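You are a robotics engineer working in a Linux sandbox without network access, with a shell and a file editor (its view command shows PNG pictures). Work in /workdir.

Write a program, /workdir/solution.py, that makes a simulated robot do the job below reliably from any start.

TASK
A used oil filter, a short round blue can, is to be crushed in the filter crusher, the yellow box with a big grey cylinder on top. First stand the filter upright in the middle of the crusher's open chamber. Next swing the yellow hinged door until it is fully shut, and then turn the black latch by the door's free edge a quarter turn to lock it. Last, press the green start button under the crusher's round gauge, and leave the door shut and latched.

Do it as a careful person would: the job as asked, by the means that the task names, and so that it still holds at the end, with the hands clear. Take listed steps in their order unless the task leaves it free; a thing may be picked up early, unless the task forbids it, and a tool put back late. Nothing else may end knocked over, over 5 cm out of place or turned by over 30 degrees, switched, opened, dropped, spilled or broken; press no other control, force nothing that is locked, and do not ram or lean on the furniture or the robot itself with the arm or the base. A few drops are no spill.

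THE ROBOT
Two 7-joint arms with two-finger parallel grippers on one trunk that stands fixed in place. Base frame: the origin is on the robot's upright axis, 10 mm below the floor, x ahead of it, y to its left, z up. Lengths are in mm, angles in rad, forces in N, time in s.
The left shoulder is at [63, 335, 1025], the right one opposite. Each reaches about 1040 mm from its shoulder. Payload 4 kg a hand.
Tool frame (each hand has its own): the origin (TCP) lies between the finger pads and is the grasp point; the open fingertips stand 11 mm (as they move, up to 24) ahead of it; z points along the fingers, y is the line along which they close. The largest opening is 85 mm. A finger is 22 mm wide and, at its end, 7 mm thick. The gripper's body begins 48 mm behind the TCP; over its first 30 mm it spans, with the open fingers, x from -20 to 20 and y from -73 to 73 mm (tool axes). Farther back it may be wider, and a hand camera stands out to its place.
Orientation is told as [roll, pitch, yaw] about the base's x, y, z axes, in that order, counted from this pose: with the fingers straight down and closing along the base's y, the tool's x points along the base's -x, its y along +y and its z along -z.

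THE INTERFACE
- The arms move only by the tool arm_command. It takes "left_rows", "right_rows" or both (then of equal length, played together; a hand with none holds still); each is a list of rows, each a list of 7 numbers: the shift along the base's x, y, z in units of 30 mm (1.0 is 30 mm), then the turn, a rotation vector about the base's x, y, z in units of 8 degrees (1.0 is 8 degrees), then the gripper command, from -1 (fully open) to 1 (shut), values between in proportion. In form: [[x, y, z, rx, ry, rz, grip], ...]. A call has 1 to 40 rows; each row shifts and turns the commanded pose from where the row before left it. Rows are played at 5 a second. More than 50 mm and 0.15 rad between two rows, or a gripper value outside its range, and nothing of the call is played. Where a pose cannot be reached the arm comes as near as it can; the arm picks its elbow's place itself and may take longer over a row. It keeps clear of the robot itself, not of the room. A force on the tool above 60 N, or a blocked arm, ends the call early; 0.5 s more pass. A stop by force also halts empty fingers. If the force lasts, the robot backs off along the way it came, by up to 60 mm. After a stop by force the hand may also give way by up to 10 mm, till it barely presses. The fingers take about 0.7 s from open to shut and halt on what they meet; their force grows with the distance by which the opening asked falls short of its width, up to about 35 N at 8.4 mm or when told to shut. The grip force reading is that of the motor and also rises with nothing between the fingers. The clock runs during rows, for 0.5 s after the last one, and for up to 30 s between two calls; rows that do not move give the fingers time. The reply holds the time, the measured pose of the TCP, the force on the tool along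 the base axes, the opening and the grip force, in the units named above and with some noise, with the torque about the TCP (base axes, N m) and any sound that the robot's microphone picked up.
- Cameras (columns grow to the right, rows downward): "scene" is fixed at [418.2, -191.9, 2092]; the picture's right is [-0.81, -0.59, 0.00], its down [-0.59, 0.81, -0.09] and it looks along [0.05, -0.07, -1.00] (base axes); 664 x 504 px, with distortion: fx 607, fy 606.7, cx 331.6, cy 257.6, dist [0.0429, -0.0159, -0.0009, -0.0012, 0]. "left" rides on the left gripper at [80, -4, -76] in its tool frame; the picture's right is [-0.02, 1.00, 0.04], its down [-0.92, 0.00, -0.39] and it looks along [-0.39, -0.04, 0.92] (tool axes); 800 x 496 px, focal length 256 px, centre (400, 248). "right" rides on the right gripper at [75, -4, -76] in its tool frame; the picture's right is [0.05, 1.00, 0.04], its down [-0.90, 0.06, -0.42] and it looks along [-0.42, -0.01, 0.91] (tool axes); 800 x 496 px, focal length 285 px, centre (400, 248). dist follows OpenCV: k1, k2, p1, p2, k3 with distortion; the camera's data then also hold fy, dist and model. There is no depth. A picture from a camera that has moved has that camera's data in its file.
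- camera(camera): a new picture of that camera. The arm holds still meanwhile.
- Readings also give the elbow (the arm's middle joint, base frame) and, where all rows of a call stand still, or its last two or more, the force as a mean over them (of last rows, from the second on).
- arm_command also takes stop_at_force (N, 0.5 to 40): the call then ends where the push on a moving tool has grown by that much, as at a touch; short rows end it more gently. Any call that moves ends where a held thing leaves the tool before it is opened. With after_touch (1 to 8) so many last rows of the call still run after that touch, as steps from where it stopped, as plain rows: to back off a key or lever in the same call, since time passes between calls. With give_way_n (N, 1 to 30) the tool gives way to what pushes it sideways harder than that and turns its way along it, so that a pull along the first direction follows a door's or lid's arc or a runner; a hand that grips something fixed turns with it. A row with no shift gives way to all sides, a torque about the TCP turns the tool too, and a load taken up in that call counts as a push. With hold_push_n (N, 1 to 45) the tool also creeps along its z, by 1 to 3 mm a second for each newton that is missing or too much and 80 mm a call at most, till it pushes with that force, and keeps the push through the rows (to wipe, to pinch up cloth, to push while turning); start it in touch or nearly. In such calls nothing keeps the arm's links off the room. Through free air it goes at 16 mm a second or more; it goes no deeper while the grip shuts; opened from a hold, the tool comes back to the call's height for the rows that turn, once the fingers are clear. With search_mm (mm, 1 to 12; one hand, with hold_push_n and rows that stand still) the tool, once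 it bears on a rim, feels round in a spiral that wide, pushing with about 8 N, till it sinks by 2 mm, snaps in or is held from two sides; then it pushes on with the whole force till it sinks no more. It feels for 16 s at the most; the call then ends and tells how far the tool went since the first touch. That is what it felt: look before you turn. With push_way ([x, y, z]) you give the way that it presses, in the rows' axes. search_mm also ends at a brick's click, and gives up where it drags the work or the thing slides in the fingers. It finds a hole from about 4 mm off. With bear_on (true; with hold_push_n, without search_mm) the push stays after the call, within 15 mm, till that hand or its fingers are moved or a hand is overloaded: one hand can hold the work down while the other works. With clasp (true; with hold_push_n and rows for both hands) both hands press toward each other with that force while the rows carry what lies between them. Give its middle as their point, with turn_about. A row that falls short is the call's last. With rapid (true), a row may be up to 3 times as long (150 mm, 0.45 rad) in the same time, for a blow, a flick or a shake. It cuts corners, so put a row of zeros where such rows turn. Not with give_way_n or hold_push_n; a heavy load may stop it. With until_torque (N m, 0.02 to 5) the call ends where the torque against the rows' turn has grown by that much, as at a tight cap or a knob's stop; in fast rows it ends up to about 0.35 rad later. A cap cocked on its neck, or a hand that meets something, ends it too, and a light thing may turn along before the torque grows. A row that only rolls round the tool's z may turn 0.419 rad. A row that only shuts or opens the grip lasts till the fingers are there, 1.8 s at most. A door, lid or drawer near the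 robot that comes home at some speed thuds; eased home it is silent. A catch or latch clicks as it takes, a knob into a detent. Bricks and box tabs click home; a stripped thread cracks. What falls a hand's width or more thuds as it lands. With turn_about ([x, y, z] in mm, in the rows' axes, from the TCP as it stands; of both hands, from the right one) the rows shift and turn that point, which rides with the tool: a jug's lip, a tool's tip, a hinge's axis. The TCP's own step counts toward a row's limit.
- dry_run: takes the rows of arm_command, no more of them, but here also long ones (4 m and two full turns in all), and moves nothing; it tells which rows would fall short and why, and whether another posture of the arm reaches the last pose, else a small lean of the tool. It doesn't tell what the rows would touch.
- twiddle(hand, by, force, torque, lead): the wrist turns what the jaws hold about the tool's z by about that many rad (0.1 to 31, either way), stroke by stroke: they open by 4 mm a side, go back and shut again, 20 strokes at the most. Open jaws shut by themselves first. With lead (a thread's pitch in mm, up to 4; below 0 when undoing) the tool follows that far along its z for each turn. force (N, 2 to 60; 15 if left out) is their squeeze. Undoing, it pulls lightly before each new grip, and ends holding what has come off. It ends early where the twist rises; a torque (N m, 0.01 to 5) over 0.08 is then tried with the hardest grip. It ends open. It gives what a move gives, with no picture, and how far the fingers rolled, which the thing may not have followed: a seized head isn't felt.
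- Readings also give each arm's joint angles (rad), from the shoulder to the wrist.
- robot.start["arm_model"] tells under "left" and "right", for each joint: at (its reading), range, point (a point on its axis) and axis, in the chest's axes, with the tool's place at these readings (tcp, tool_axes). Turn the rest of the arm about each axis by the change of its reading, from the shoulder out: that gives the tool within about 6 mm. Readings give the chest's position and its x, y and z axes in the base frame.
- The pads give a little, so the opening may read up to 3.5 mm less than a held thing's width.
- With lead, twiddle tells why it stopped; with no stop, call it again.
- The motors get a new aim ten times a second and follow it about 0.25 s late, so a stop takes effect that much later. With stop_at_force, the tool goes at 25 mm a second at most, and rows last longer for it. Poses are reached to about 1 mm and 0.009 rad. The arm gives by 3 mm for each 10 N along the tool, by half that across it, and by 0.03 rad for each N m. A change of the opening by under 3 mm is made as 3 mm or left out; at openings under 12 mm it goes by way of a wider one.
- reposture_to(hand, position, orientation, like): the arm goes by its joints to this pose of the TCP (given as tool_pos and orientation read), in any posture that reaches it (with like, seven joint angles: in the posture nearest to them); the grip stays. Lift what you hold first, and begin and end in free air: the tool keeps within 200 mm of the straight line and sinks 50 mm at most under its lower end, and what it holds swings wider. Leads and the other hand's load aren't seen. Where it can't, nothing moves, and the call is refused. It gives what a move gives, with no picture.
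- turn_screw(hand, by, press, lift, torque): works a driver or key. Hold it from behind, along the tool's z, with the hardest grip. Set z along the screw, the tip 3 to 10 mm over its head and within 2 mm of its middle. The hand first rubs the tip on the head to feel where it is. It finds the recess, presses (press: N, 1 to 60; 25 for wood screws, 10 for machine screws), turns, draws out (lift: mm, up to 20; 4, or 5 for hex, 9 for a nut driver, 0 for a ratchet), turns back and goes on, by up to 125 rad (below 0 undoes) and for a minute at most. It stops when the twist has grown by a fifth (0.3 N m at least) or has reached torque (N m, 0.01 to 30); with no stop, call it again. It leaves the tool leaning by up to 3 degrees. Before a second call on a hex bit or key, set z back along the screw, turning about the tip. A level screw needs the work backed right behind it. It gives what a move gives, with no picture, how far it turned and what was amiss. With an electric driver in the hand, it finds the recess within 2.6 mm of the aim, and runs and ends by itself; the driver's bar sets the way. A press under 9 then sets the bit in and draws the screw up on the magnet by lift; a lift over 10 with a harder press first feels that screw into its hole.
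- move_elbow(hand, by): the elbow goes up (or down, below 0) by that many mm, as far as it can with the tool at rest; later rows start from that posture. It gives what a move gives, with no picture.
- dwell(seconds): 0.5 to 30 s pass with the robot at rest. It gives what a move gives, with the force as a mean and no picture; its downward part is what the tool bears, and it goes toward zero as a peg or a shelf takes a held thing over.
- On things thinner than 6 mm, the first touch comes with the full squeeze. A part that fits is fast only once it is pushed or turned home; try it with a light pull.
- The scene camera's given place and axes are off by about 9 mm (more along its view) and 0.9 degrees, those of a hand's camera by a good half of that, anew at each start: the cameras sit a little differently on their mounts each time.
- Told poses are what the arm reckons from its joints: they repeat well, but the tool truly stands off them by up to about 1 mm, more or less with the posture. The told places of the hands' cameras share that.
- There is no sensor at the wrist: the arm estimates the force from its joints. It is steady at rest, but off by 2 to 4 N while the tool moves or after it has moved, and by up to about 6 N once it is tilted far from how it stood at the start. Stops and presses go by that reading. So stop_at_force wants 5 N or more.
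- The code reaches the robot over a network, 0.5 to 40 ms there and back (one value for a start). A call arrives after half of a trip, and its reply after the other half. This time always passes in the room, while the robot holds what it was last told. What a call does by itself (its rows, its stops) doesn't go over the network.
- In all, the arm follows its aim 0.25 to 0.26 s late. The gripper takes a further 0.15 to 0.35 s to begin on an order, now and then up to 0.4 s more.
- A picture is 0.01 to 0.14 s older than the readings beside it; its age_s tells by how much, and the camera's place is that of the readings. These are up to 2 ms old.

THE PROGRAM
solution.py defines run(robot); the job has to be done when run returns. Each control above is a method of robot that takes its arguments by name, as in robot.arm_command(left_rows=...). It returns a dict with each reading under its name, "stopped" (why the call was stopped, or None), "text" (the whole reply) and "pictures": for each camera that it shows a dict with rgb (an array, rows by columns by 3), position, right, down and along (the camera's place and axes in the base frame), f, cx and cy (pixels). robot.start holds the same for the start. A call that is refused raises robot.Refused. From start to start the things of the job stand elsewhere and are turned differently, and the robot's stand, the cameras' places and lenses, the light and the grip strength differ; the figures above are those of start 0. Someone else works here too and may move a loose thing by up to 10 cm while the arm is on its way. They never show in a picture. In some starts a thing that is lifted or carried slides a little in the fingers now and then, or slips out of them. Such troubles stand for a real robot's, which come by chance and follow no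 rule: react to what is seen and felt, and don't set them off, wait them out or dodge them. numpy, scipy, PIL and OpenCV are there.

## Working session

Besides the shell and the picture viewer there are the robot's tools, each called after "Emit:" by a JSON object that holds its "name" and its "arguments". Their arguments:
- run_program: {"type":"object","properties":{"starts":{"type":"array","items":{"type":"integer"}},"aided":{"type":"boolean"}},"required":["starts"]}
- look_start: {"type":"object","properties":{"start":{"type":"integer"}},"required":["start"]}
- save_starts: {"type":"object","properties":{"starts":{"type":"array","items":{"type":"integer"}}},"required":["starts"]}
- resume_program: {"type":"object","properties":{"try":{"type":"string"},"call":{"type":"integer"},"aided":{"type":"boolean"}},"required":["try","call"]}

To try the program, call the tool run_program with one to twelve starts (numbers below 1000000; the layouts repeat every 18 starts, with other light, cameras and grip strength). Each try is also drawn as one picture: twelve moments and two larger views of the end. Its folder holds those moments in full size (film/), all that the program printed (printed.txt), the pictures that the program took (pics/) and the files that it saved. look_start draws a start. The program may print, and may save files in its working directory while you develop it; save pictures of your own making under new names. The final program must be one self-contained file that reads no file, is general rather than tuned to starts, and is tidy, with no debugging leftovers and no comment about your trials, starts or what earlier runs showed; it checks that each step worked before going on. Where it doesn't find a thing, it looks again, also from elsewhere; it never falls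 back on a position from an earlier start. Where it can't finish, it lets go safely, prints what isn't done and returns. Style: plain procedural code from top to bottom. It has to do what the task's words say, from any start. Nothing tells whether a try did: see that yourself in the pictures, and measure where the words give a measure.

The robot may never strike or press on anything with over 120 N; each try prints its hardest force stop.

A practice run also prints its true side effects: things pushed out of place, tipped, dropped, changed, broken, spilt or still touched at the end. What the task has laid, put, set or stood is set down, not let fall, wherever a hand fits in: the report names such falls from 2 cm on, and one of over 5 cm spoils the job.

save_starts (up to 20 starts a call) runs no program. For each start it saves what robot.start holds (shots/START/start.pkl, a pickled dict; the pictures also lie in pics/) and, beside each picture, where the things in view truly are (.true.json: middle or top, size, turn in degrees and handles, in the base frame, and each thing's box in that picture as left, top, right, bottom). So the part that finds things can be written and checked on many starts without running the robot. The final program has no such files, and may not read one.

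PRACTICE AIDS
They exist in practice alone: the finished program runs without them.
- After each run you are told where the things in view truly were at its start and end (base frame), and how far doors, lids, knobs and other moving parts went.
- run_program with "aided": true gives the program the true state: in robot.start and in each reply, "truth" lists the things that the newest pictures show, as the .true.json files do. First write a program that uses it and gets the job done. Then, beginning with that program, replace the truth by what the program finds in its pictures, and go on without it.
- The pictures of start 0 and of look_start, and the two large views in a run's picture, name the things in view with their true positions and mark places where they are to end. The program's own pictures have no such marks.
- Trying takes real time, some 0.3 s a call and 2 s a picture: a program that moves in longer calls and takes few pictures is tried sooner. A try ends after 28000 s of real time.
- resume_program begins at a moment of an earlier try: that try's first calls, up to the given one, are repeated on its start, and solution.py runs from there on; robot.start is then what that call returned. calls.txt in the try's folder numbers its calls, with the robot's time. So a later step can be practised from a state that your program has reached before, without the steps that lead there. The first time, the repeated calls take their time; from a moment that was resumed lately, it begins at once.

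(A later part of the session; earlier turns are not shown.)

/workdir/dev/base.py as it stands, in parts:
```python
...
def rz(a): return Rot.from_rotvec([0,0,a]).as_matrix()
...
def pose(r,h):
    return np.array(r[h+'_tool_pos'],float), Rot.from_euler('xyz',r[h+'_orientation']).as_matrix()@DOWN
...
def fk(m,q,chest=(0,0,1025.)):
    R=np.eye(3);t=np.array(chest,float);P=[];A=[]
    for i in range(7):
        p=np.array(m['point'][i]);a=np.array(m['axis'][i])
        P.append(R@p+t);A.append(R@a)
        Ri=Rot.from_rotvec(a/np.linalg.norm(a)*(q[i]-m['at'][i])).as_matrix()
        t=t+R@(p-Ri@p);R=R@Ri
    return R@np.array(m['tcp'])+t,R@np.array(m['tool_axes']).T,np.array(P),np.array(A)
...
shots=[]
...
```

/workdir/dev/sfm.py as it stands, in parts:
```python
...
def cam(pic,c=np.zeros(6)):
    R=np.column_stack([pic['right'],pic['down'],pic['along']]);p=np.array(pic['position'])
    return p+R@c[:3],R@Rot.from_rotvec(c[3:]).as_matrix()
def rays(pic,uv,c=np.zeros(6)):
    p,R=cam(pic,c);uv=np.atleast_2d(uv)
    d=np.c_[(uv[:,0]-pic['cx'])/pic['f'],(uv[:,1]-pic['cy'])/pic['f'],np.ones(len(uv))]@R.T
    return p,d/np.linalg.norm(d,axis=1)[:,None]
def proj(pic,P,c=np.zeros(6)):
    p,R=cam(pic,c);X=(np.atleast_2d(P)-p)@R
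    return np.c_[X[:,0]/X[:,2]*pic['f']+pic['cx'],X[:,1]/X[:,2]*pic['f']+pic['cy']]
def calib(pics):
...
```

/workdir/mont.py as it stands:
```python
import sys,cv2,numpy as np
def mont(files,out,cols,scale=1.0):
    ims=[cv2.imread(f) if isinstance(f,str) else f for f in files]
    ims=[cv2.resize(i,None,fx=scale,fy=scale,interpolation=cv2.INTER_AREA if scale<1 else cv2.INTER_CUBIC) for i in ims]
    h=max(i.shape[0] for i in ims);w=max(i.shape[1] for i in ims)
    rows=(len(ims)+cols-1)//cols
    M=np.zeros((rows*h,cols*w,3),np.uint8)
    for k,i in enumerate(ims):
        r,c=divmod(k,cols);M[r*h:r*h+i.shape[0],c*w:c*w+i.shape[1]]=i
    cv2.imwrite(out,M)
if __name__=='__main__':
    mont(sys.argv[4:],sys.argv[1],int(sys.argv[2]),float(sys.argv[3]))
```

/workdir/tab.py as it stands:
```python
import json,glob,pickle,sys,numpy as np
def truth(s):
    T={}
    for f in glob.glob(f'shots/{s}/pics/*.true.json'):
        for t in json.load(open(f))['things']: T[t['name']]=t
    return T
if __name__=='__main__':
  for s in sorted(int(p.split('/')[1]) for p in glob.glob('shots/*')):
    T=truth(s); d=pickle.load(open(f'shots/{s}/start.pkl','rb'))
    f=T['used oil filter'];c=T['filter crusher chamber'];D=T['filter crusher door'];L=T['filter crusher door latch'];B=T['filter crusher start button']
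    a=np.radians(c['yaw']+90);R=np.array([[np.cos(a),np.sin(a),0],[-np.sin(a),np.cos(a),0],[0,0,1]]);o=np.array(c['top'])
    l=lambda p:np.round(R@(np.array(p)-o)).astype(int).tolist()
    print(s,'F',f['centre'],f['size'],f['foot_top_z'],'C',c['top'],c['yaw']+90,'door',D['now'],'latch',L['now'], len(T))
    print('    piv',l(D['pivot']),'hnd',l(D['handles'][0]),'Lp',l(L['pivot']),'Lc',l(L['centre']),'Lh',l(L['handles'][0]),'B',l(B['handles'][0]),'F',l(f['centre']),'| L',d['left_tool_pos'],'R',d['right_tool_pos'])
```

```bash
cd /workdir; cat > dev/ctl.py <<'E'
import sys;sys.path.insert(0,'/workdir/dev')
from base import *
M=pickle.load(open('shots/1/start.pkl','rb'))['arm_model']
def sim(m,q,p1,R1,n=30,wr=300):
    p0,R0,_,_=fk(m,q);w=Rot.from_matrix(R1@R0.T).as_rotvec();q=np.array(q)
    for s in np.linspace(0,1,n+1)[1:]:
        p=p0+s*(p1-p0);R=Rot.from_rotvec(s*w).as_matrix()@R0
        for it in range(3):
            a,B,P,A=fk(m,q)
            J=np.vstack([np.cross(A,a-P).T,wr*A.T]);e=np.r_[p-a,wr*Rot.from_matrix(R@B.T).as_rotvec()]
            q=q+J.T@np.linalg.solve(J@J.T+25*np.eye(6),e)
    return q
if __name__=='__main__':
  for run,h,N in (('005','left',12),('006','right',9)):
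    sh=[s for s in pickle.load(open(f'runs/{run}_start1/shots.pkl','rb')) if s['cam']==h][:N]
    for a,b in zip(sh,sh[1:]):
        q0=np.array(a['r'][h+'_joint angles']);q1=np.array(b['r'][h+'_joint angles'])
        p,R,P,_=fk(M[h],q1);q=sim(M[h],q0,p,R)
        print(q1.round(2),q.round(2),'elb err',(fk(M[h],q)[2][3]-P[3]).round(),'fk err',(p-b['r'][h+'_tool_pos']).round(1))
E
python3 dev/ctl.py
```

```text
[ 1.2   0.87 -0.05  1.37 -1.4  -1.25  0.9 ] [ 1.2   0.87 -0.05  1.37 -1.4  -1.26  0.9 ] elb err [ 0.  0. -0.] fk err [0.7 0.3 0. ]
[ 1.02  0.94  0.07  1.5  -1.1  -1.15  0.58] [ 1.02  0.94  0.06  1.5  -1.1  -1.15  0.58] elb err [1. 0. 0.] fk err [0.2 0.3 0.2]
[ 0.97  1.1   0.09  1.46 -1.04 -1.16  0.44] [ 0.97  1.1   0.09  1.46 -1.03 -1.16  0.45] elb err [1. 1. 0.] fk err [0.1 0.3 0.3]
[ 1.03  0.94  0.07  1.5  -1.12 -1.14  0.59] [ 1.03  0.94  0.07  1.5  -1.12 -1.14  0.59] elb err [0. 0. 0.] fk err [-0.2  0.2 -0.4]
[ 1.13  1.08  0.03  1.09 -1.31 -1.17  0.91] [ 1.12  1.08  0.03  1.09 -1.31 -1.17  0.91] elb err [ 1.  0. -0.] fk err [0.2 0.1 0.4]
[ 1.16  1.53  0.    0.04 -1.57 -1.39  1.57] [ 1.15  1.52 -0.02  0.05 -1.55 -1.39  1.56] elb err [0. 0. 3.] fk err [ 0.5 -0.1  0.8]
[ 1.04  0.9   0.18  1.57 -0.82 -0.98  0.37] [ 1.01  0.9   0.12  1.56 -0.81 -1.    0.4 ] elb err [9. 7. 1.] fk err [-0.3 -0.  -0.2]
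[ 0.97  0.99 -0.3   0.35 -2.05 -1.32  2.09] [ 0.99  0.98 -0.19  0.35 -2.15 -1.3   2.1 ] elb err [-5. -2.  2.] fk err [ 0.1  0.1 -0.9]
[ 1.01  0.44 -0.23  1.46 -1.69 -0.97  1.42] [ 1.02  0.44 -0.21  1.46 -1.69 -0.96  1.42] elb err [-2. -1.  0.] fk err [0.8 0.5 1.4]
[-0.53  1.16 -2.26  1.44 -1.92 -1.48  3.06] [-0.69  0.41 -1.11  1.43 -3.36 -0.97  4.04] elb err [-204.  -99.  216.] fk err [-0.   0.  -0.5]
[-0.31  1.64 -2.87  1.68 -1.49 -1.91  3.06] [-0.69  1.43 -2.34  1.66 -1.87 -1.34  3.16] elb err [-83. 131.  89.] fk err [-0.   0.   0.8]
[ 1.62 -0.92  1.51  2.17  0.74 -0.    0.24] [ 1.62 -0.92  1.51  2.17  0.99 -0.01 -0.01] elb err [-0.  0.  1.] fk err [-0.1 -0.1 -0. ]
[ 2.33 -0.73  1.97  2.4  -0.16 -1.09 -0.07] [ 2.32 -0.74  1.96  2.41 -0.17 -1.09 -0.05] elb err [ 1. -3. -2.] fk err [-0.3  0.4 -0. ]
[ 2.86 -0.59  2.25  2.33 -0.57 -1.3   1.4 ] [ 3.04 -0.5   2.53  2.32 -0.53 -1.19  1.24] elb err [-29.  46.  20.] fk err [0.2 0.1 1. ]
[ 3.06 -1.01  1.98  2.1  -0.73 -1.91  0.89] [ 3.12 -0.9   2.13  2.1  -0.8  -1.79  0.77] elb err [-26.  23.  36.] fk err [ 0.  -0.2 -0.4]
[ 2.69 -1.    2.1   2.27 -0.22 -1.6   0.83] [ 2.69 -1.    2.09  2.27 -0.22 -1.61  0.83] elb err [ 0. -1. -1.] fk err [-0.4  1.   0.8]
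[ 2.   -1.23  1.87  2.04  0.86 -0.46  0.48] [ 2.   -1.22  1.88  2.04  0.87 -0.47  0.46] elb err [0. 2. 3.] fk err [-0.2  0.   0.5]
[ 2.89 -0.28  2.12  2.27 -1.27 -1.06  0.83] [ 2.88 -0.28  2.11  2.27 -1.27 -1.06  0.83] elb err [ 1. -1. -0.] fk err [-0.   0.1  0.8]
[ 3.06 -0.96  1.83  2.37 -1.09 -2.05  0.65] [ 3.26 -0.64  2.3   2.37 -1.16 -1.61  0.46] elb err [-98.  60.  94.] fk err [-0.2  0.3 -0.3]
```

```bash
cd /workdir; cat > dev/t1.py <<'E'
from sfm import *
from mont import mont
sh=pickle.load(open('runs/006_start1/shots.pkl','rb'))
r=[s for s in sh if s['cam']=='right']
print(len(r))
c=calib([s['pic'] for s in r[:9]]);np.save('dev/c6.npy',c)
c=calib([s['pic'] for s in r[0:26:2]])
mont([r[i]['pic']['rgb'][...,::-1] for i in (9,14,16,27,29,30)],'pics/m1.png',3,.8)
E
python3 dev/t1.py
```

```text
37
576 0.9394265511650983 0.6613360814242654 [-3.57 -2.69  6.72] [-0.12  0.69  0.28]
629 0.533729010798792 0.40663008103825043 [-1.18 -1.8   7.63] [-0.09  0.43  0.32]
```

View /workdir/pics/m1.png

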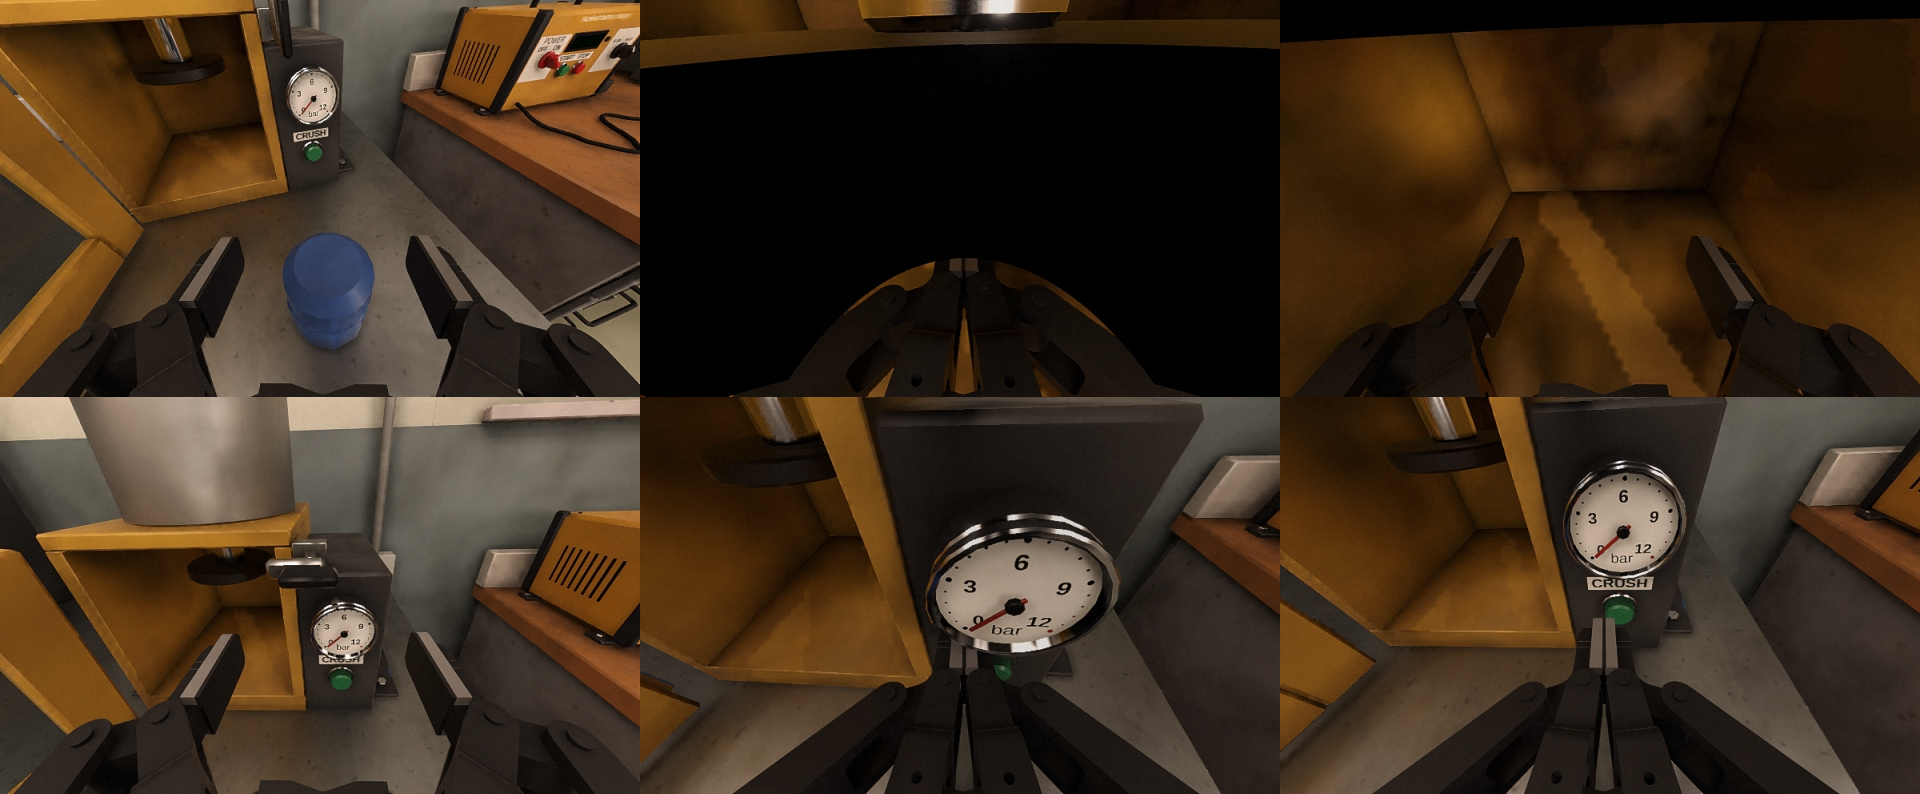

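```bash
cd /workdir; cat > dev/t2.py <<'E'
from sfm import *
def run(pics):
    sift=cv2.SIFT_create(contrastThreshold=.015,enable_precise_upscale=True);F=[sift.detectAndCompute(cv2.cvtColor(p['rgb'],cv2.COLOR_RGB2GRAY),None) for p in pics]
    def ry(i,uv,c):
        pic=pics[i];p,R=cam(pic,c[:6]+c[10+6*i:16+6*i]);f=pic['f']*(1+c[6])
        xy=np.c_[(uv[:,0]-pic['cx']-c[7])/f,(uv[:,1]-pic['cy']-c[8])/f];xy=xy*(1+c[9]*(xy**2).sum(1))[:,None]
        d=np.c_[xy,np.ones(len(uv))]@R.T
        return p,d/np.linalg.norm(d,axis=1)[:,None]
    def epi(i,j,a,b,c):
        p,d=ry(i,a,c);q,e=ry(j,b,c);t=q-p;t/=np.linalg.norm(t)
        n=np.cross(t,d);n2=np.cross(t,e)
        return (n*e).sum(1)/np.sqrt((n**2).sum(1)+(n2**2).sum(1))*pics[i]['f']
    N=10+6*len(pics);M=[]
    for i in range(len(pics)):
        for j in range(i):
            if np.linalg.norm(pics[i]['position']-pics[j]['position'])<30:continue
            m=[a for a,b in cv2.BFMatcher().knnMatch(F[i][1],F[j][1],k=2) if a.distance<.7*b.distance]
            if not m: continue
            a=np.array([F[i][0][x.queryIdx].pt for x in m]);b=np.array([F[j][0][x.trainIdx].pt for x in m])
            k=(np.linalg.norm(a-b,axis=1)>3)&(abs(epi(i,j,a,b,np.zeros(N)))<5)
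            if k.sum()>5:M.append((i,j,a[k],b[k]))
    sc=np.r_[[1,1,1,.003,.003,.003],.003,1,1,.003,np.tile([1,1,1,.003,.003,.003],len(pics))]
    for name,idx in (('ext',range(6)),('+f',range(7)),('+fc',range(9)),('+fck',range(10))):
        idx=list(idx)
        def full(x): c=np.zeros(N);c[idx]=x*sc[idx];return c
        s=least_squares(lambda x:np.concatenate([epi(*m,full(x)) for m in M]),np.zeros(len(idx)),loss='cauchy',f_scale=.3)
        c=full(s.x);print(name,len(s.fun),np.median(abs(s.fun)).round(3),c[:3].round(1),np.degrees(c[3:6]).round(2),c[6:10].round(4))
for r,h,sl in (('006','right',slice(0,10)),('004','right',slice(0,9)),('005','left',slice(0,12))):
    run([s['pic'] for s in pickle.load(open(f'runs/{r}_start1/shots.pkl','rb')) if s.get('cam','right')==h][sl])
E
python3 dev/t2.py
```

```text
ext 585 0.37 [-3.2 -2.6  6.7] [-0.1   0.59  0.33] [0. 0. 0. 0.]
+f 585 0.358 [-2.5 -3.1  7.9] [-0.17  0.49  0.33] [-0.0048  0.      0.      0.    ]
+fc 585 0.364 [-2.5 -3.4  7.3] [-0.09  0.56  0.32] [-0.0028  0.3276 -0.6957  0.    ]
+fck 585 0.373 [-3.2 -3.7  5.2] [0.08 1.   0.32] [ 0.0032  1.8065 -1.8314 -0.0062]
ext 677 0.429 [ 2.1 -3.5  9.6] [ 0.14  0.67 -0.03] [0. 0. 0. 0.]
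+f 677 0.427 [ 0.3 -7.   6.6] [-0.06  0.51  0.04] [-0.0111  0.      0.      0.    ]
+fc 677 0.431 [ -6.6 -23.7  -6.7] [-1.37  1.43  0.35] [-0.0103  6.1408  6.9122  0.    ]
+fck 677 0.431 [ -6.6 -23.8  -6.7] [-1.38  1.43  0.35] [-0.0103  6.1443  6.914  -0.    ]
ext 851 0.617 [-1.4 -8.4 -2. ] [-0.42  0.07  0.24] [0. 0. 0. 0.]
+f 851 0.571 [-1.7 -3.8 -4.7] [0.02 0.29 0.06] [0.0151 0.     0.     0.    ]
+fc 851 0.551 [ -2.4 -10.1  -4.3] [1.14 0.32 0.08] [ 0.0125  1.084  -7.3716  0.    ]
+fck 851 0.559 [ -2.  -10.   -7.3] [1.18 0.48 0.07] [ 1.8100e-02  1.8221e+00 -7.7088e+00 -4.0000e-03]
```

```bash
cd /workdir; cat > dev/dims.py <<'E'
from sfm import *
from mont import mont
from scipy.ndimage import map_coordinates
CH={'y':(1,0,-1),'l':(1/3,1/3,1/3),'g':(-1,1,0),'b':(-1,0,1)}
D0=dict(xf=-113,w=110,wi=95,zc=195,zt=210,zb=-30,gx=-143,gy=-155,gz=120,gr=27,bx=-133,by=-155,bz=40,br=12,lx=-119,ly0=-131,ly1=-179,lz0=62,
        py0=42.6,py1=49,pz0=-26,pz1=11,px=11)
def seg(a,b,inward,ch,n=12):
    a,b=np.array(a,float),np.array(b,float);s=np.linspace(0,1,n)[:,None]
    return a+s*(b-a),np.tile((b-a)/np.linalg.norm(b-a),(n,1)),np.tile(inward,(n,1)).astype(float),ch
def arc(c,r,ch,a0=0,a1=345,n=24):
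    a=np.radians(np.linspace(a0,a1,n));u=np.c_[0*a,np.cos(a),np.sin(a)]
    return np.array(c)+r*u,np.c_[0*a,-np.sin(a),np.cos(a)],-u,ch
def model(D):
    xf,w,wi,zc,zt,zb=[D[k] for k in 'xf w wi zc zt zb'.split()]
    return [seg((xf,-100,zb),(xf,80,zb),(0,0,1),'y'),seg((xf,-w,-20),(xf,-w,140),(0,1,0),'y'),
        seg((xf,-85,zc),(xf,85,zc),(0,0,1),'l'),seg((xf,-wi,60),(xf,-wi,185),(0,-1,0),'l'),seg((xf,wi,60),(xf,wi,185),(0,1,0),'l'),
        seg((xf+5,w,zt),(xf+50,w,zt),(0,-1,-1),'y',6),
        arc((D['gx'],D['gy'],D['gz']),D['gr'],'l'),arc((D['bx'],D['by'],D['bz']),D['br'],'g',190,350,10),
        seg((D['lx'],-134,D['lz0']),(D['lx'],-176,D['lz0']),(0,0,1),'l',6),seg((D['lx'],D['ly0'],64),(D['lx'],D['ly0'],70),(0,-1,0),'l',3),seg((D['lx'],D['ly1'],64),(D['lx'],D['ly1'],70),(0,1,0),'l',3)]
def pads(D):
    o=[]
    for s in (1,-1):
        x=D['px']
        o+=[seg((x,s*D['py0'],-22),(x,s*D['py0'],6),(0,s,0),'l',6),seg((x,s*D['py1'],-22),(x,s*D['py1'],-8),(0,-s,0),'l',4),seg((x,s*44,D['pz0']),(x,s*47.5,D['pz0']),(0,0,1),'l',4)]
    return o
def cat(L): return [np.concatenate([l[i] for l in L]) for i in range(3)]+[np.concatenate([[l[3]]*len(l[0]) for l in L]),np.concatenate([[k]*len(l[0]) for k,l in enumerate(L)])]
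def box(x,y,z): return np.array([(a,b,c) for a in x for b in y for c in z],float)
def fmask(s,c):
    p,R=pose(s['r'],s['cam']);m=np.zeros(s['pic']['rgb'].shape[:2],np.uint8)
    for g in (1,-1):
        for B in (box((-13,13),(40,58),(-34,14)),np.vstack([box((-20,20),(40,62),(-28,)),box((-20,20),(18,82),(-72,))]),box((-20,20),(0,40),(-52,-70))):
            cv2.fillConvexPoly(m,cv2.convexHull(proj(s['pic'],p+(B*[1,g,1])@R.T,c).astype(np.int32)),1)
    return m
def search(pic,c,P,T,I,ch,rng,mask=None):
    u=proj(pic,P,c);t=proj(pic,P+T,c)-u;t/=np.linalg.norm(t,axis=1)[:,None]
    n=np.c_[t[:,1],-t[:,0]];n*=np.sign(((proj(pic,P+I,c)-u)*n).sum(1))[:,None]
    s=np.arange(-rng-1,rng+1.01,.25);G=u[:,None]+s[None,:,None]*n[:,None]
    if 'bl' not in pic:pic['bl']=cv2.GaussianBlur(pic['rgb'].astype(np.float32),(0,0),.7)
    v=sum(cv2.remap(pic['bl'],(G+k*t[:,None]).astype(np.float32),None,cv2.INTER_CUBIC) for k in (-1,0,1))/3
    v=(v*np.array([CH[k] for k in ch])[:,None]).sum(2);d=v[:,8:]-v[:,:-8];k=d.argmax(1);st=d.max(1)
    H,W=pic['rgb'].shape[:2];ok=(st>6)&(k>0)&(k<d.shape[1]-1)&(u[:,0]>8)&(u[:,0]<W-8)&(u[:,1]>8)&(u[:,1]<H-8)
    if mask is not None: ok&=~cv2.remap(mask,G.astype(np.float32),None,cv2.INTER_NEAREST).any(1)
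    return u+s[k+4][:,None]*n,n,ok
def fit(groups,free,D=None,usepads=False,ranges=(10,6,3,2,2)):
    D=dict(D or D0)
    # groups: dict(shots, frame index), x per frame, c per group
    fr=groups['frames'];G=groups['groups'];nf=len(fr)
    x=np.r_[[D[k] for k in free],np.concatenate(fr),np.concatenate([g['c'] for g in G])]
    sc=np.r_[np.ones(len(free)),np.tile([1,1,1,.003],nf),np.tile([1,1,1,.003,.003,.003],len(G))]
    def un(x): return {**D,**dict(zip(free,x))},x[len(free):len(free)+4*nf].reshape(-1,4),x[len(free)+4*nf:].reshape(-1,6)
    for rng in ranges:
        d,F,C=un(x);P,T,I,ch,gid=cat(model(d));Pp,Tp,Ip,chp,gp=cat(pads(d));obs=[]
        for gi,g in enumerate(G):
            f=F[g['f']];Y=rz(f[3])
            for k,s in enumerate(g['shots']):
                obs.append((gi,s,0)+search(s['pic'],C[gi],f[:3]+P@Y.T,T@Y.T,I@Y.T,ch,rng,fmask(s,C[gi])))
                if usepads and k<3:
                    p,R=pose(s['r'],s['cam']);obs.append((gi,s,1)+search(s['pic'],C[gi],p+Pp@R.T,Tp@R.T,Ip@R.T,chp,rng*1.5))
        def res(x,split=False):
            d,F,C=un(x);P=cat(model(d))[0];Pp=cat(pads(d))[0];out=[]
            for gi,s,kind,u,n,ok in obs:
                f=F[G[gi]['f']];p,R=pose(s['r'],s['cam']) if kind else (f[:3],rz(f[3]))
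                out.append(((proj(s['pic'],p+(Pp if kind else P)@R.T,C[gi])-u)*n).sum(1)[ok])
            if split:return out
            return np.concatenate(out+[.1*(C/[3,3,3,.005,.005,.005]).ravel()])
        x=least_squares(res,x,loss='cauchy',f_scale=max(.3,rng/8),x_scale=sc,max_nfev=15).x
    d,F,C=un(x);rr=res(x,True)
    print({k:round(float(d[k]),1) for k in free});
    for f in F:print('frame',f[:3].round(1),np.degrees(f[3]).round(2))
    for c,g in zip(C,G):print('c',c[:3].round(1),np.degrees(c[3:]).round(2));g['c']=c
    groups['frames']=list(F)
    ids=np.concatenate([((gp+100) if o[2] else gid)[o[5]] for o in obs]);ra=np.concatenate(rr)
    print([(int(i),round(float(np.median(ra[ids==i])),2),round(float(np.median(abs(ra[ids==i]))),2)) for i in np.unique(ids)])
    print('per pic',[round(float(np.median(abs(r))),2) for r in rr if len(r)][:30])
    return d,F,C,obs
if __name__=='__main__':
    a=pickle.load(open('runs/005_start1/shots.pkl','rb'));b=[s for s in pickle.load(open('runs/006_start1/shots.pkl','rb')) if s['cam']=='right']
    gr=dict(frames=[np.array([890,-115,902,-.021])],groups=[dict(shots=[a[i] for i in (0,1,2,3,4,5,6,7,9)],f=0,c=np.zeros(6)),dict(shots=[b[i] for i in (0,1,2,3,4,5,6,7,8,17,27)],f=0,c=np.load('dev/c6.npy'))])
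    d,F,C,obs=fit(gr,[])
    d,F,C,obs=fit(gr,'xf w wi zc zt zb gx gy gz gr br lx ly0 ly1 lz0'.split(),ranges=(4,3,2,2))
    ims=[]
    for gi,s,kind,u,n,ok in [obs[i] for i in (5,15)]:
        im=cv2.resize(s['pic']['rgb'][...,::-1],None,fx=2,fy=2,interpolation=cv2.INTER_CUBIC)
        f=F[0];P=cat(model(d))[0];p,R=pose(s['r'],s['cam'])
        for q in np.vstack([proj(s['pic'],f[:3]+P@rz(f[3]).T,C[gi]),proj(s['pic'],p+cat(pads(d))[0]@R.T,C[gi])]):cv2.circle(im,tuple(np.round(q*2+.5).astype(int)),1,(255,0,255),-1)
        cs,_=cv2.findContours(cv2.resize(fmask(s,C[gi]),None,fx=2,fy=2),0,2);cv2.drawContours(im,cs,-1,(255,255,0))
        ims.append(im[:,300:1280])
    mont(ims,'pics/m1.png',2);pickle.dump((d,F,C),open('dev/fit.pkl','wb'))
E
time python3 dev/dims.py
```

```text
{}
frame [ 884.7 -117.1  902.8] -1.18
c [-0.5 -0.6 -9.6] [0.14 0.33 0.1 ]
c [-1.4 -0.   7.2] [0.45 0.38 0.36]
[(0, -0.01, 0.29), (1, -0.25, 0.26), (2, -0.02, 0.26), (3, -0.02, 0.26), (4, 0.0, 0.26), (5, -0.57, 0.77), (6, 0.23, 0.77), (7, -1.48, 1.5), (8, -0.29, 0.54), (9, 1.01, 1.06), (10, -0.28, 0.48)]
per pic [0.28, 0.5, 0.51, 0.34, 0.46, 0.5, 0.75, 0.26, 0.25, 0.76, 0.25, 0.45, 0.55, 0.48, 0.28, 0.5, 0.49, 0.27, 0.44]
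{'xf': -134.0, 'w': 109.1, 'wi': 94.8, 'zc': 272.6, 'zt': 285.7, 'zb': 46.9, 'gx': -160.4, 'gy': -154.2, 'gz': 196.2, 'gr': 28.3, 'br': 43.6, 'lx': -135.6, 'ly0': -128.9, 'ly1': -179.3, 'lz0': 135.6}
frame [ 904.9 -118.2  825.7] -1.24
c [-1.5 -1.7 -9.7] [-0.1   0.5   0.15]
c [-2.6 -1.7  7.5] [0.04 0.55 0.28]
[(0, -0.02, 0.25), (1, -0.02, 0.25), (2, 0.18, 0.46), (3, -0.01, 0.26), (4, -0.02, 0.44), (5, -0.03, 0.33), (6, -0.01, 0.51), (7, 0.01, 0.16), (8, 0.0, 0.25)]
per pic [0.22, 0.37, 0.55, 0.34, 0.3, 0.29, 0.8, 0.46, 0.21, 0.27, 0.74, 0.25, 0.76, 0.27, 0.28, 0.5, 0.22, 0.26, 0.48]
real	0m3.542s
user	0m6.433s
sys	0m0.168s
```

View /workdir/pics/m1.png

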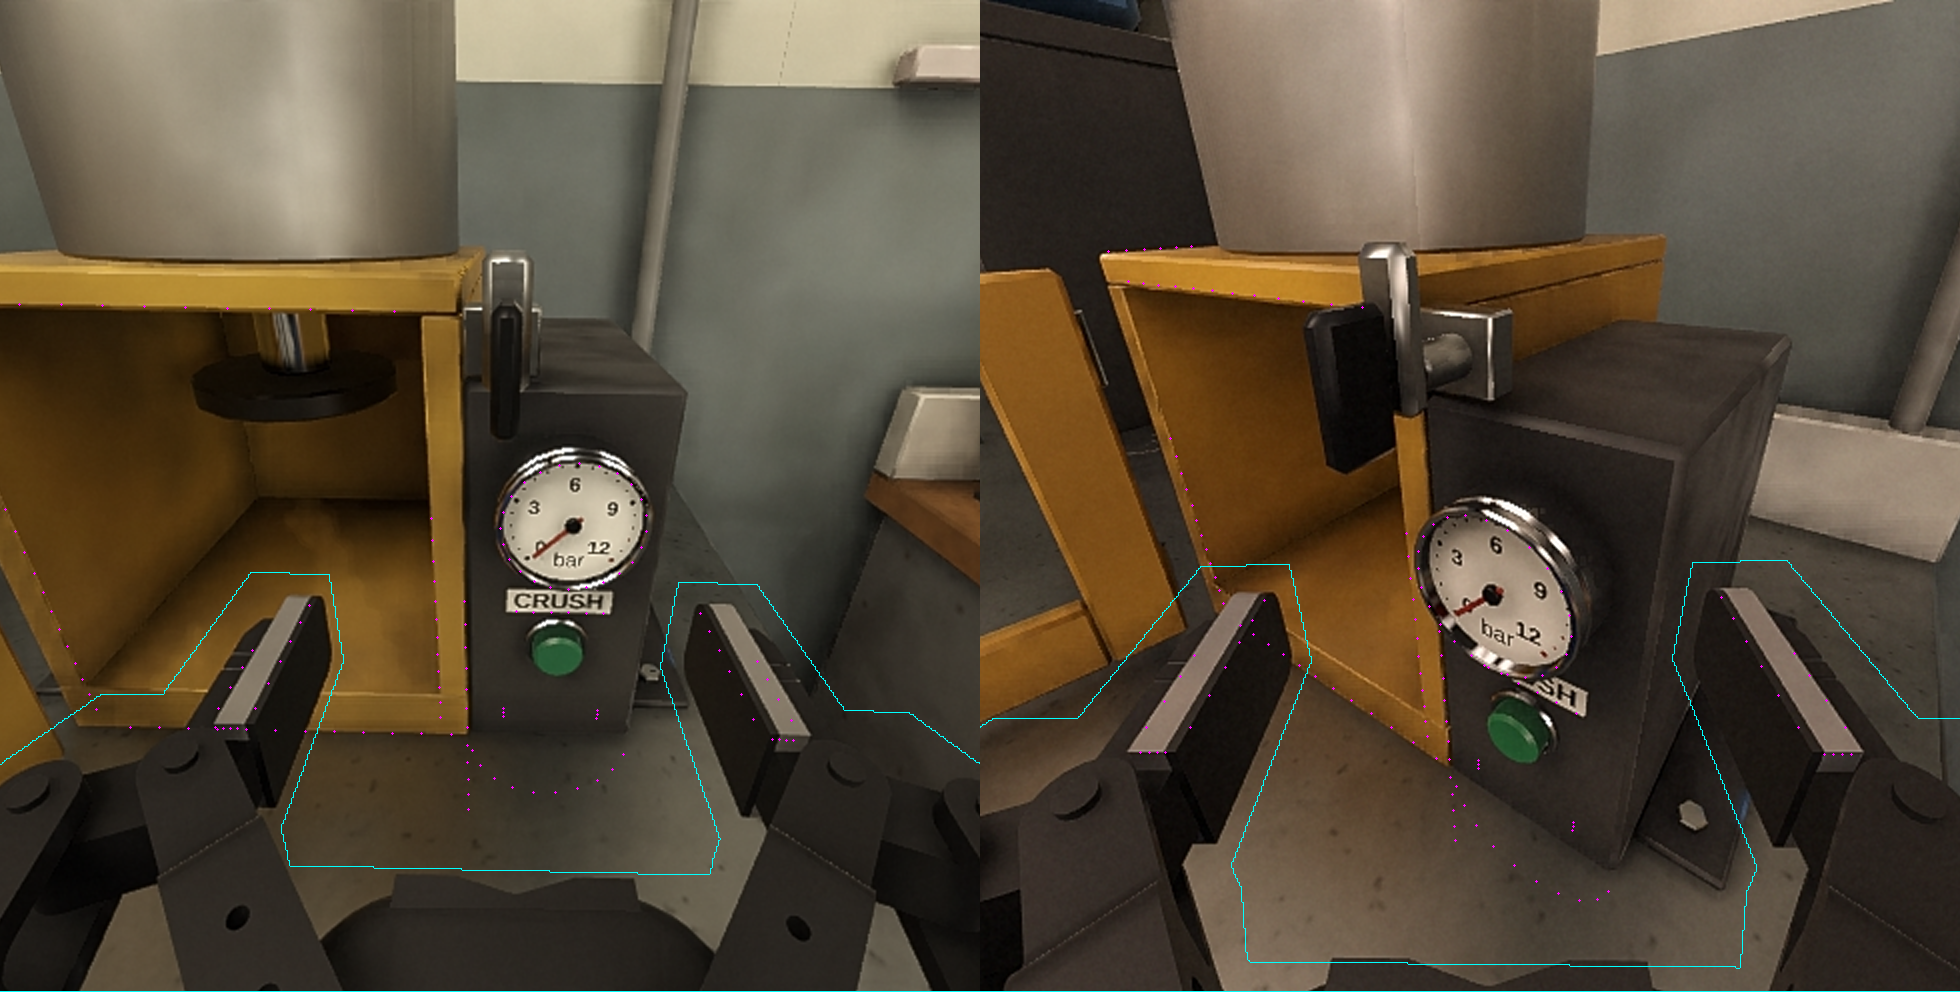

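```bash
cd /workdir; cat > dev/t3.py <<'E'
from dims import *
a=pickle.load(open('runs/005_start1/shots.pkl','rb'));b=[s for s in pickle.load(open('runs/006_start1/shots.pkl','rb')) if s['cam']=='right']
_,_,C=pickle.load(open('dev/fit.pkl','rb'))
gr=dict(frames=[np.array([891,-116,902,-.021])],groups=[dict(shots=[a[i] for i in (0,1,2,3,4,5,6,7,9)],f=0,c=C[0]),dict(shots=[b[i] for i in (0,1,2,3,4,5,6,7,8,17,27)],f=0,c=C[1])])
D={**D0,'xf':-120,'gx':-146,'gr':28.3,'lx':-121,'lz0':59,'ly0':-129,'py0':44,'py1':50}
d,F,C,obs=fit(gr,'w wi zc zt gx gy gz gr bx by bz br lx ly0 ly1 lz0 py0 py1 pz0'.split(),D,True,ranges=(8,4,3,2,2))
pickle.dump((d,F,C),open('dev/fit2.pkl','wb'))
E
python3 dev/t3.py
```

```text
{'w': 109.1, 'wi': 94.5, 'zc': 196.0, 'zt': 208.9, 'gx': -141.7, 'gy': -154.4, 'gz': 119.6, 'gr': 27.4, 'bx': -132.3, 'by': -154.3, 'bz': 40.1, 'br': 11.3, 'lx': -120.6, 'ly0': -129.1, 'ly1': -179.5, 'lz0': 57.9, 'py0': 44.2, 'py1': 49.4, 'pz0': -25.7}
frame [ 891.  -117.1  902.4] -1.19
c [ -3.1  -1.2 -10. ] [-0.02  0.67  0.21]
c [-2.6 -2.5  7.8] [-0.13  0.45  0.29]
[(0, 0.01, 0.26), (1, -0.01, 0.28), (2, 0.15, 0.34), (3, 0.0, 0.29), (4, -0.01, 0.27), (5, 0.03, 0.41), (6, -0.01, 0.5), (7, 0.0, 0.25), (8, 0.0, 0.25), (9, -0.02, 0.24), (10, 0.01, 0.26), (100, -0.03, 0.27), (101, -0.01, 0.22), (102, -0.02, 0.23), (103, 0.07, 0.25), (104, -0.12, 0.25), (105, 0.02, 0.43)]
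per pic [0.24, 0.48, 0.27, 0.24, 0.71, 0.04, 0.49, 0.44, 0.26, 0.8, 0.36, 0.25, 0.47, 0.3, 0.63, 0.04, 0.23, 0.22, 0.5, 0.46, 0.23, 0.51, 0.24, 0.23, 0.28]
```

```bash
cd /workdir; cat > dev/t4.py <<'E'
from dims import *
a=pickle.load(open('runs/005_start1/shots.pkl','rb'));b=[s for s in pickle.load(open('runs/006_start1/shots.pkl','rb')) if s['cam']=='right']
d,F,C=pickle.load(open('dev/fit2.pkl','rb'));f=F[0]
def bl(x,y,z):
    B=box(x,y,z);return [B[[i,j]] for i in range(8) for j in range(i) if bin(i^j).count('1')==1]
def ring(c,r):
    t=np.linspace(0,2*np.pi,50);return [np.array(c)+r*np.c_[np.cos(t),np.sin(t),0*t]]
door=lambda L:[np.array([-141,110,0])+l@rz(-np.radians(102.4)).T for l in L]
Fc=rz(f[3]).T@(np.array([578,-228,872])-f[:3])
L=door(bl((0,20),(-220,0),(-20,205))+bl((-44,-33),(-198,-187),(38,146)))+bl((-176,-150),(-132,-122),(164,208))+bl((-149,-143),(-135,-119),(176,222))+bl((-120,60),(-197,-112),(-30,170))+ring((0,0,135),55)+ring((0,0,149),55)+ring((0,0,210),100)
L+=ring(Fc,37.5)+ring(Fc+[0,0,78],37.5)+ring(Fc+[0,0,90],29)
def draw(s,c,roi,k):
    x0,y0,x1,y1=roi
    im=cv2.resize(s['pic']['rgb'][y0:y1,x0:x1,::-1],None,fx=k,fy=k,interpolation=cv2.INTER_CUBIC);im=(255*(im/255.)**.7).astype(np.uint8)
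    p,R=cam(s['pic'],c)
    for l in L:
        P=f[:3]+l@rz(f[3]).T
        if (((P-p)@R)[:,2]<10).any():continue
        u=(proj(s['pic'],P,c)-[x0,y0]+.5)*k-.5
        cv2.polylines(im,[np.round(u*16).astype(np.int32)],False,(255,0,255),1,cv2.LINE_AA,4)
    return im
mont([draw(a[11],C[0],(250,30,570,350),2),draw(b[6],C[1],(260,100,420,260),4),draw(a[3],C[0],(320,20,480,180),4),draw(b[9],C[1],(330,280,490,440),4),draw(b[0],C[1],(90,30,410,350),2),draw(b[1],C[1],(180,60,500,380),2)],'pics/m1.png',3)
E
python3 dev/t4.py
```

```text
(no output)
```

View /workdir/pics/m1.png

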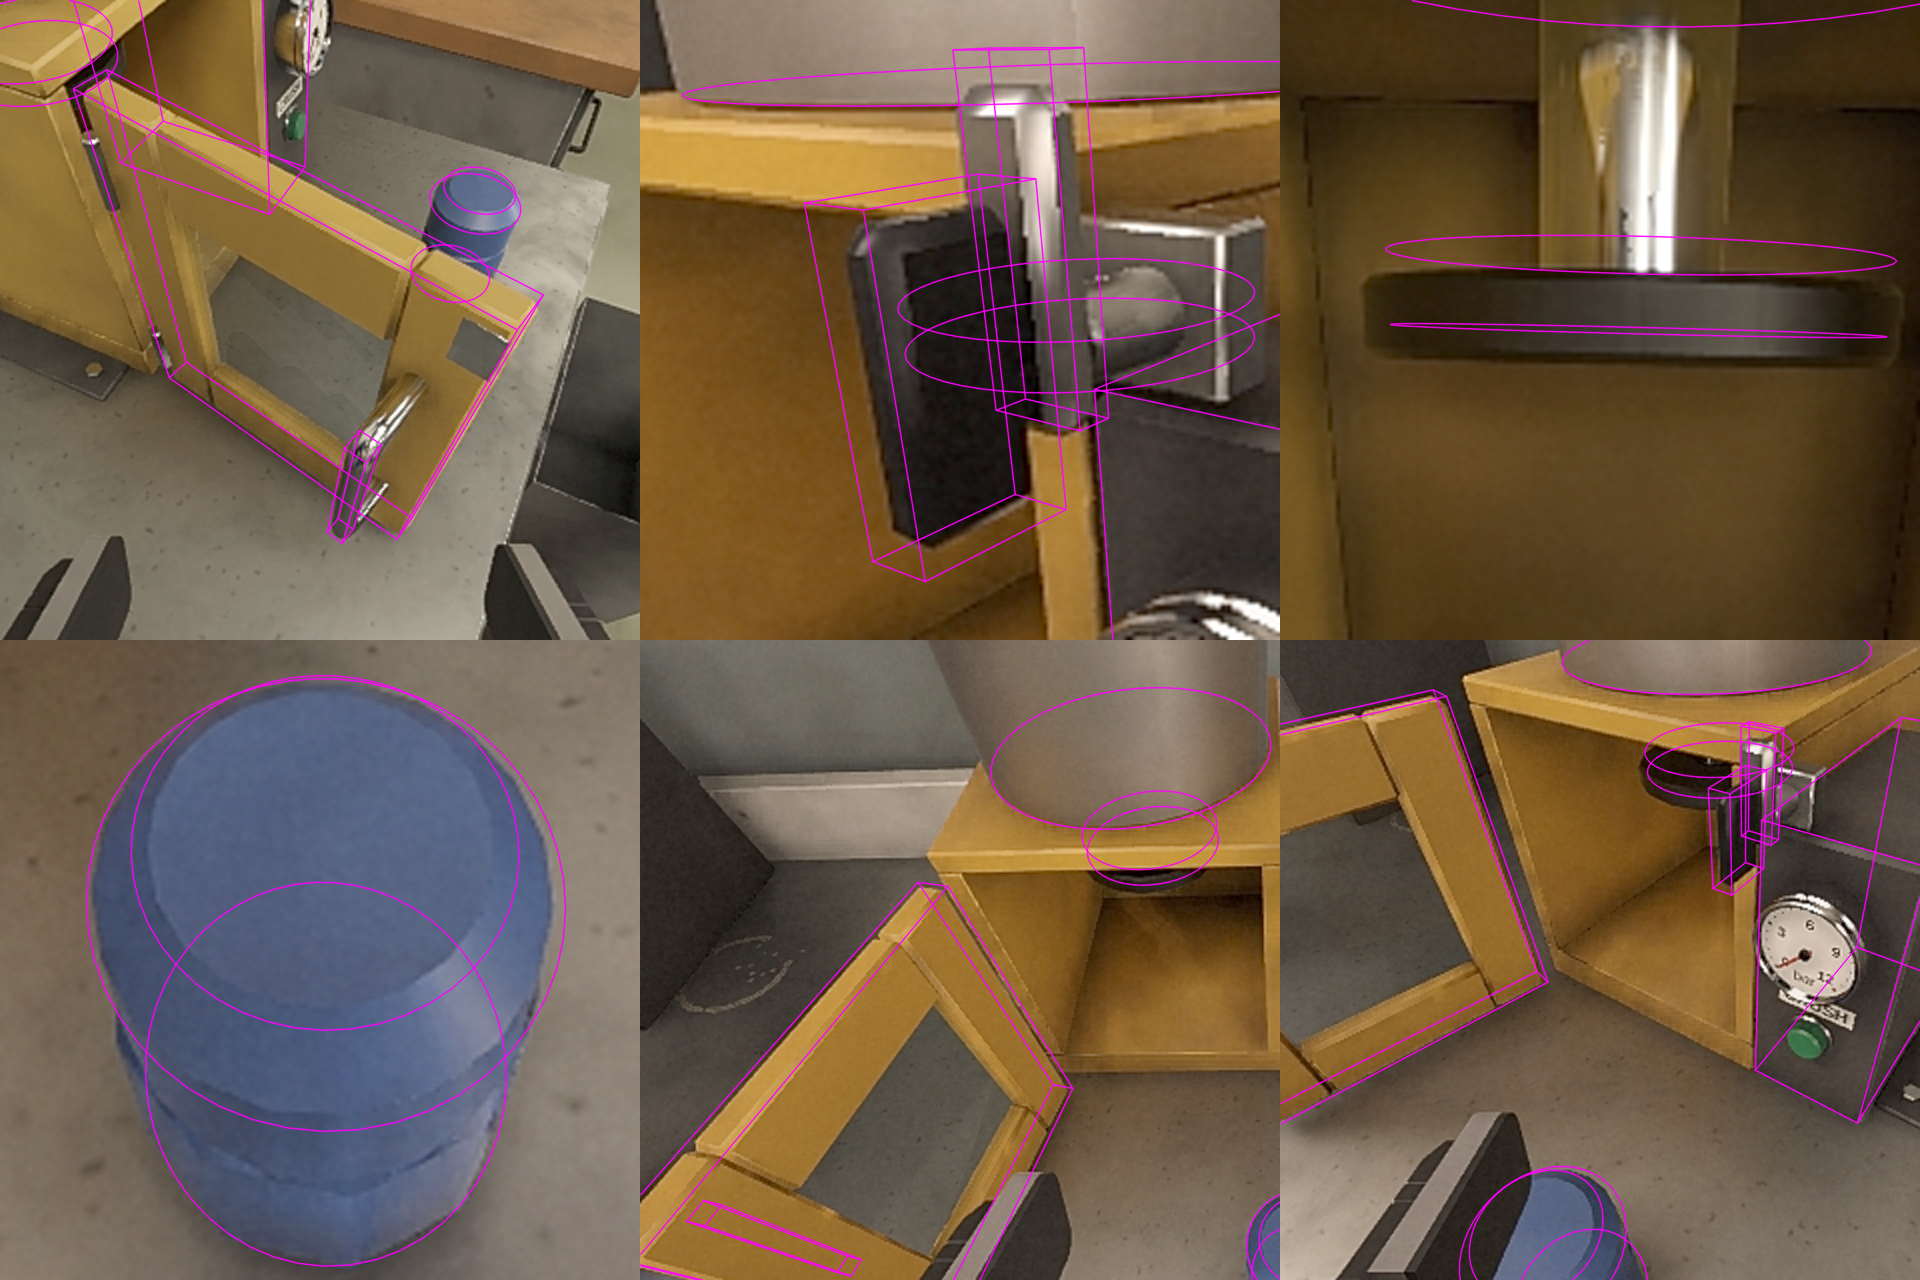

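```bash
cd /workdir; cat > dev/t5.py <<'E'
from sfm import *
from mont import mont
from tab import truth
ims=[]
for s in list(range(0,18))+list(range(18,36,3)):
    d=pickle.load(open(f'shots/{s}/start.pkl','rb'));T=truth(s);o=np.array(T['filter crusher chamber']['top']);Y=rz(np.radians(T['filter crusher chamber']['yaw']+90))
    u=np.arange(900,-900,-3.8);v=np.arange(150,-650,-3.8);uu,vv=np.meshgrid(u,v);P=o+np.stack([vv,uu,0*uu-30],-1)@Y.T
    im=np.zeros(P.shape,np.uint8)
    for h in ('right','left'):
        pic=d['pictures'][h];m=proj(pic,P.reshape(-1,3)).reshape(*uu.shape,2).astype(np.float32)
        w=cv2.remap(np.ascontiguousarray(pic['rgb'][...,::-1]),m,None,cv2.INTER_LINEAR);k=w.any(2)&((uu>-150)|(h=='right'));im[k]=w[k]
    for g in range(-800,900,200):
        x=int((900-g)/3.8);cv2.putText(im,str(g),(x-12,10),0,.35,(255,255,0))
        for q in (0,-200,-400,-600):cv2.drawMarker(im,(x,int((150-q)/3.8)),(255,255,0),0,6)
    cv2.putText(im,str(s),(2,200),0,.6,(0,0,255),2);ims.append(im)
mont(ims,'pics/m1.png',4)
# mast
def ray(s,uv):
    pic=pickle.load(open(f'shots/{s}/start.pkl','rb'))['pictures']['scene'];return rays(pic,np.array(uv,float))
def tri(L):
    A=np.zeros((3,3));b=np.zeros(3)
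    for s,uv in L:
        p,d=ray(s,uv);M=np.eye(3)-np.outer(d,d);A+=M;b+=M@p
    return np.linalg.solve(A,b)
print(tri([(3,(541,465)),(4,(546,455)),(7,(135,428)),(13,(528,426)),(17,(572,466))]))
p,d=ray(3,(618,195));print([ (p+t*d[0]).round() for t in np.arange(600,1400,100)])
E
python3 dev/t5.py
```

```text
[-53.74087987  -7.08736554 754.32738879]
[array([  43.,  489., 1872.]), array([  31.,  406., 1818.]), array([  19.,  323., 1763.]), array([   7.,  240., 1709.]), array([  -5.,  157., 1654.]), array([ -17.,   74., 1600.]), array([ -29.,   -9., 1546.]), array([ -41.,  -92., 1491.])]
```

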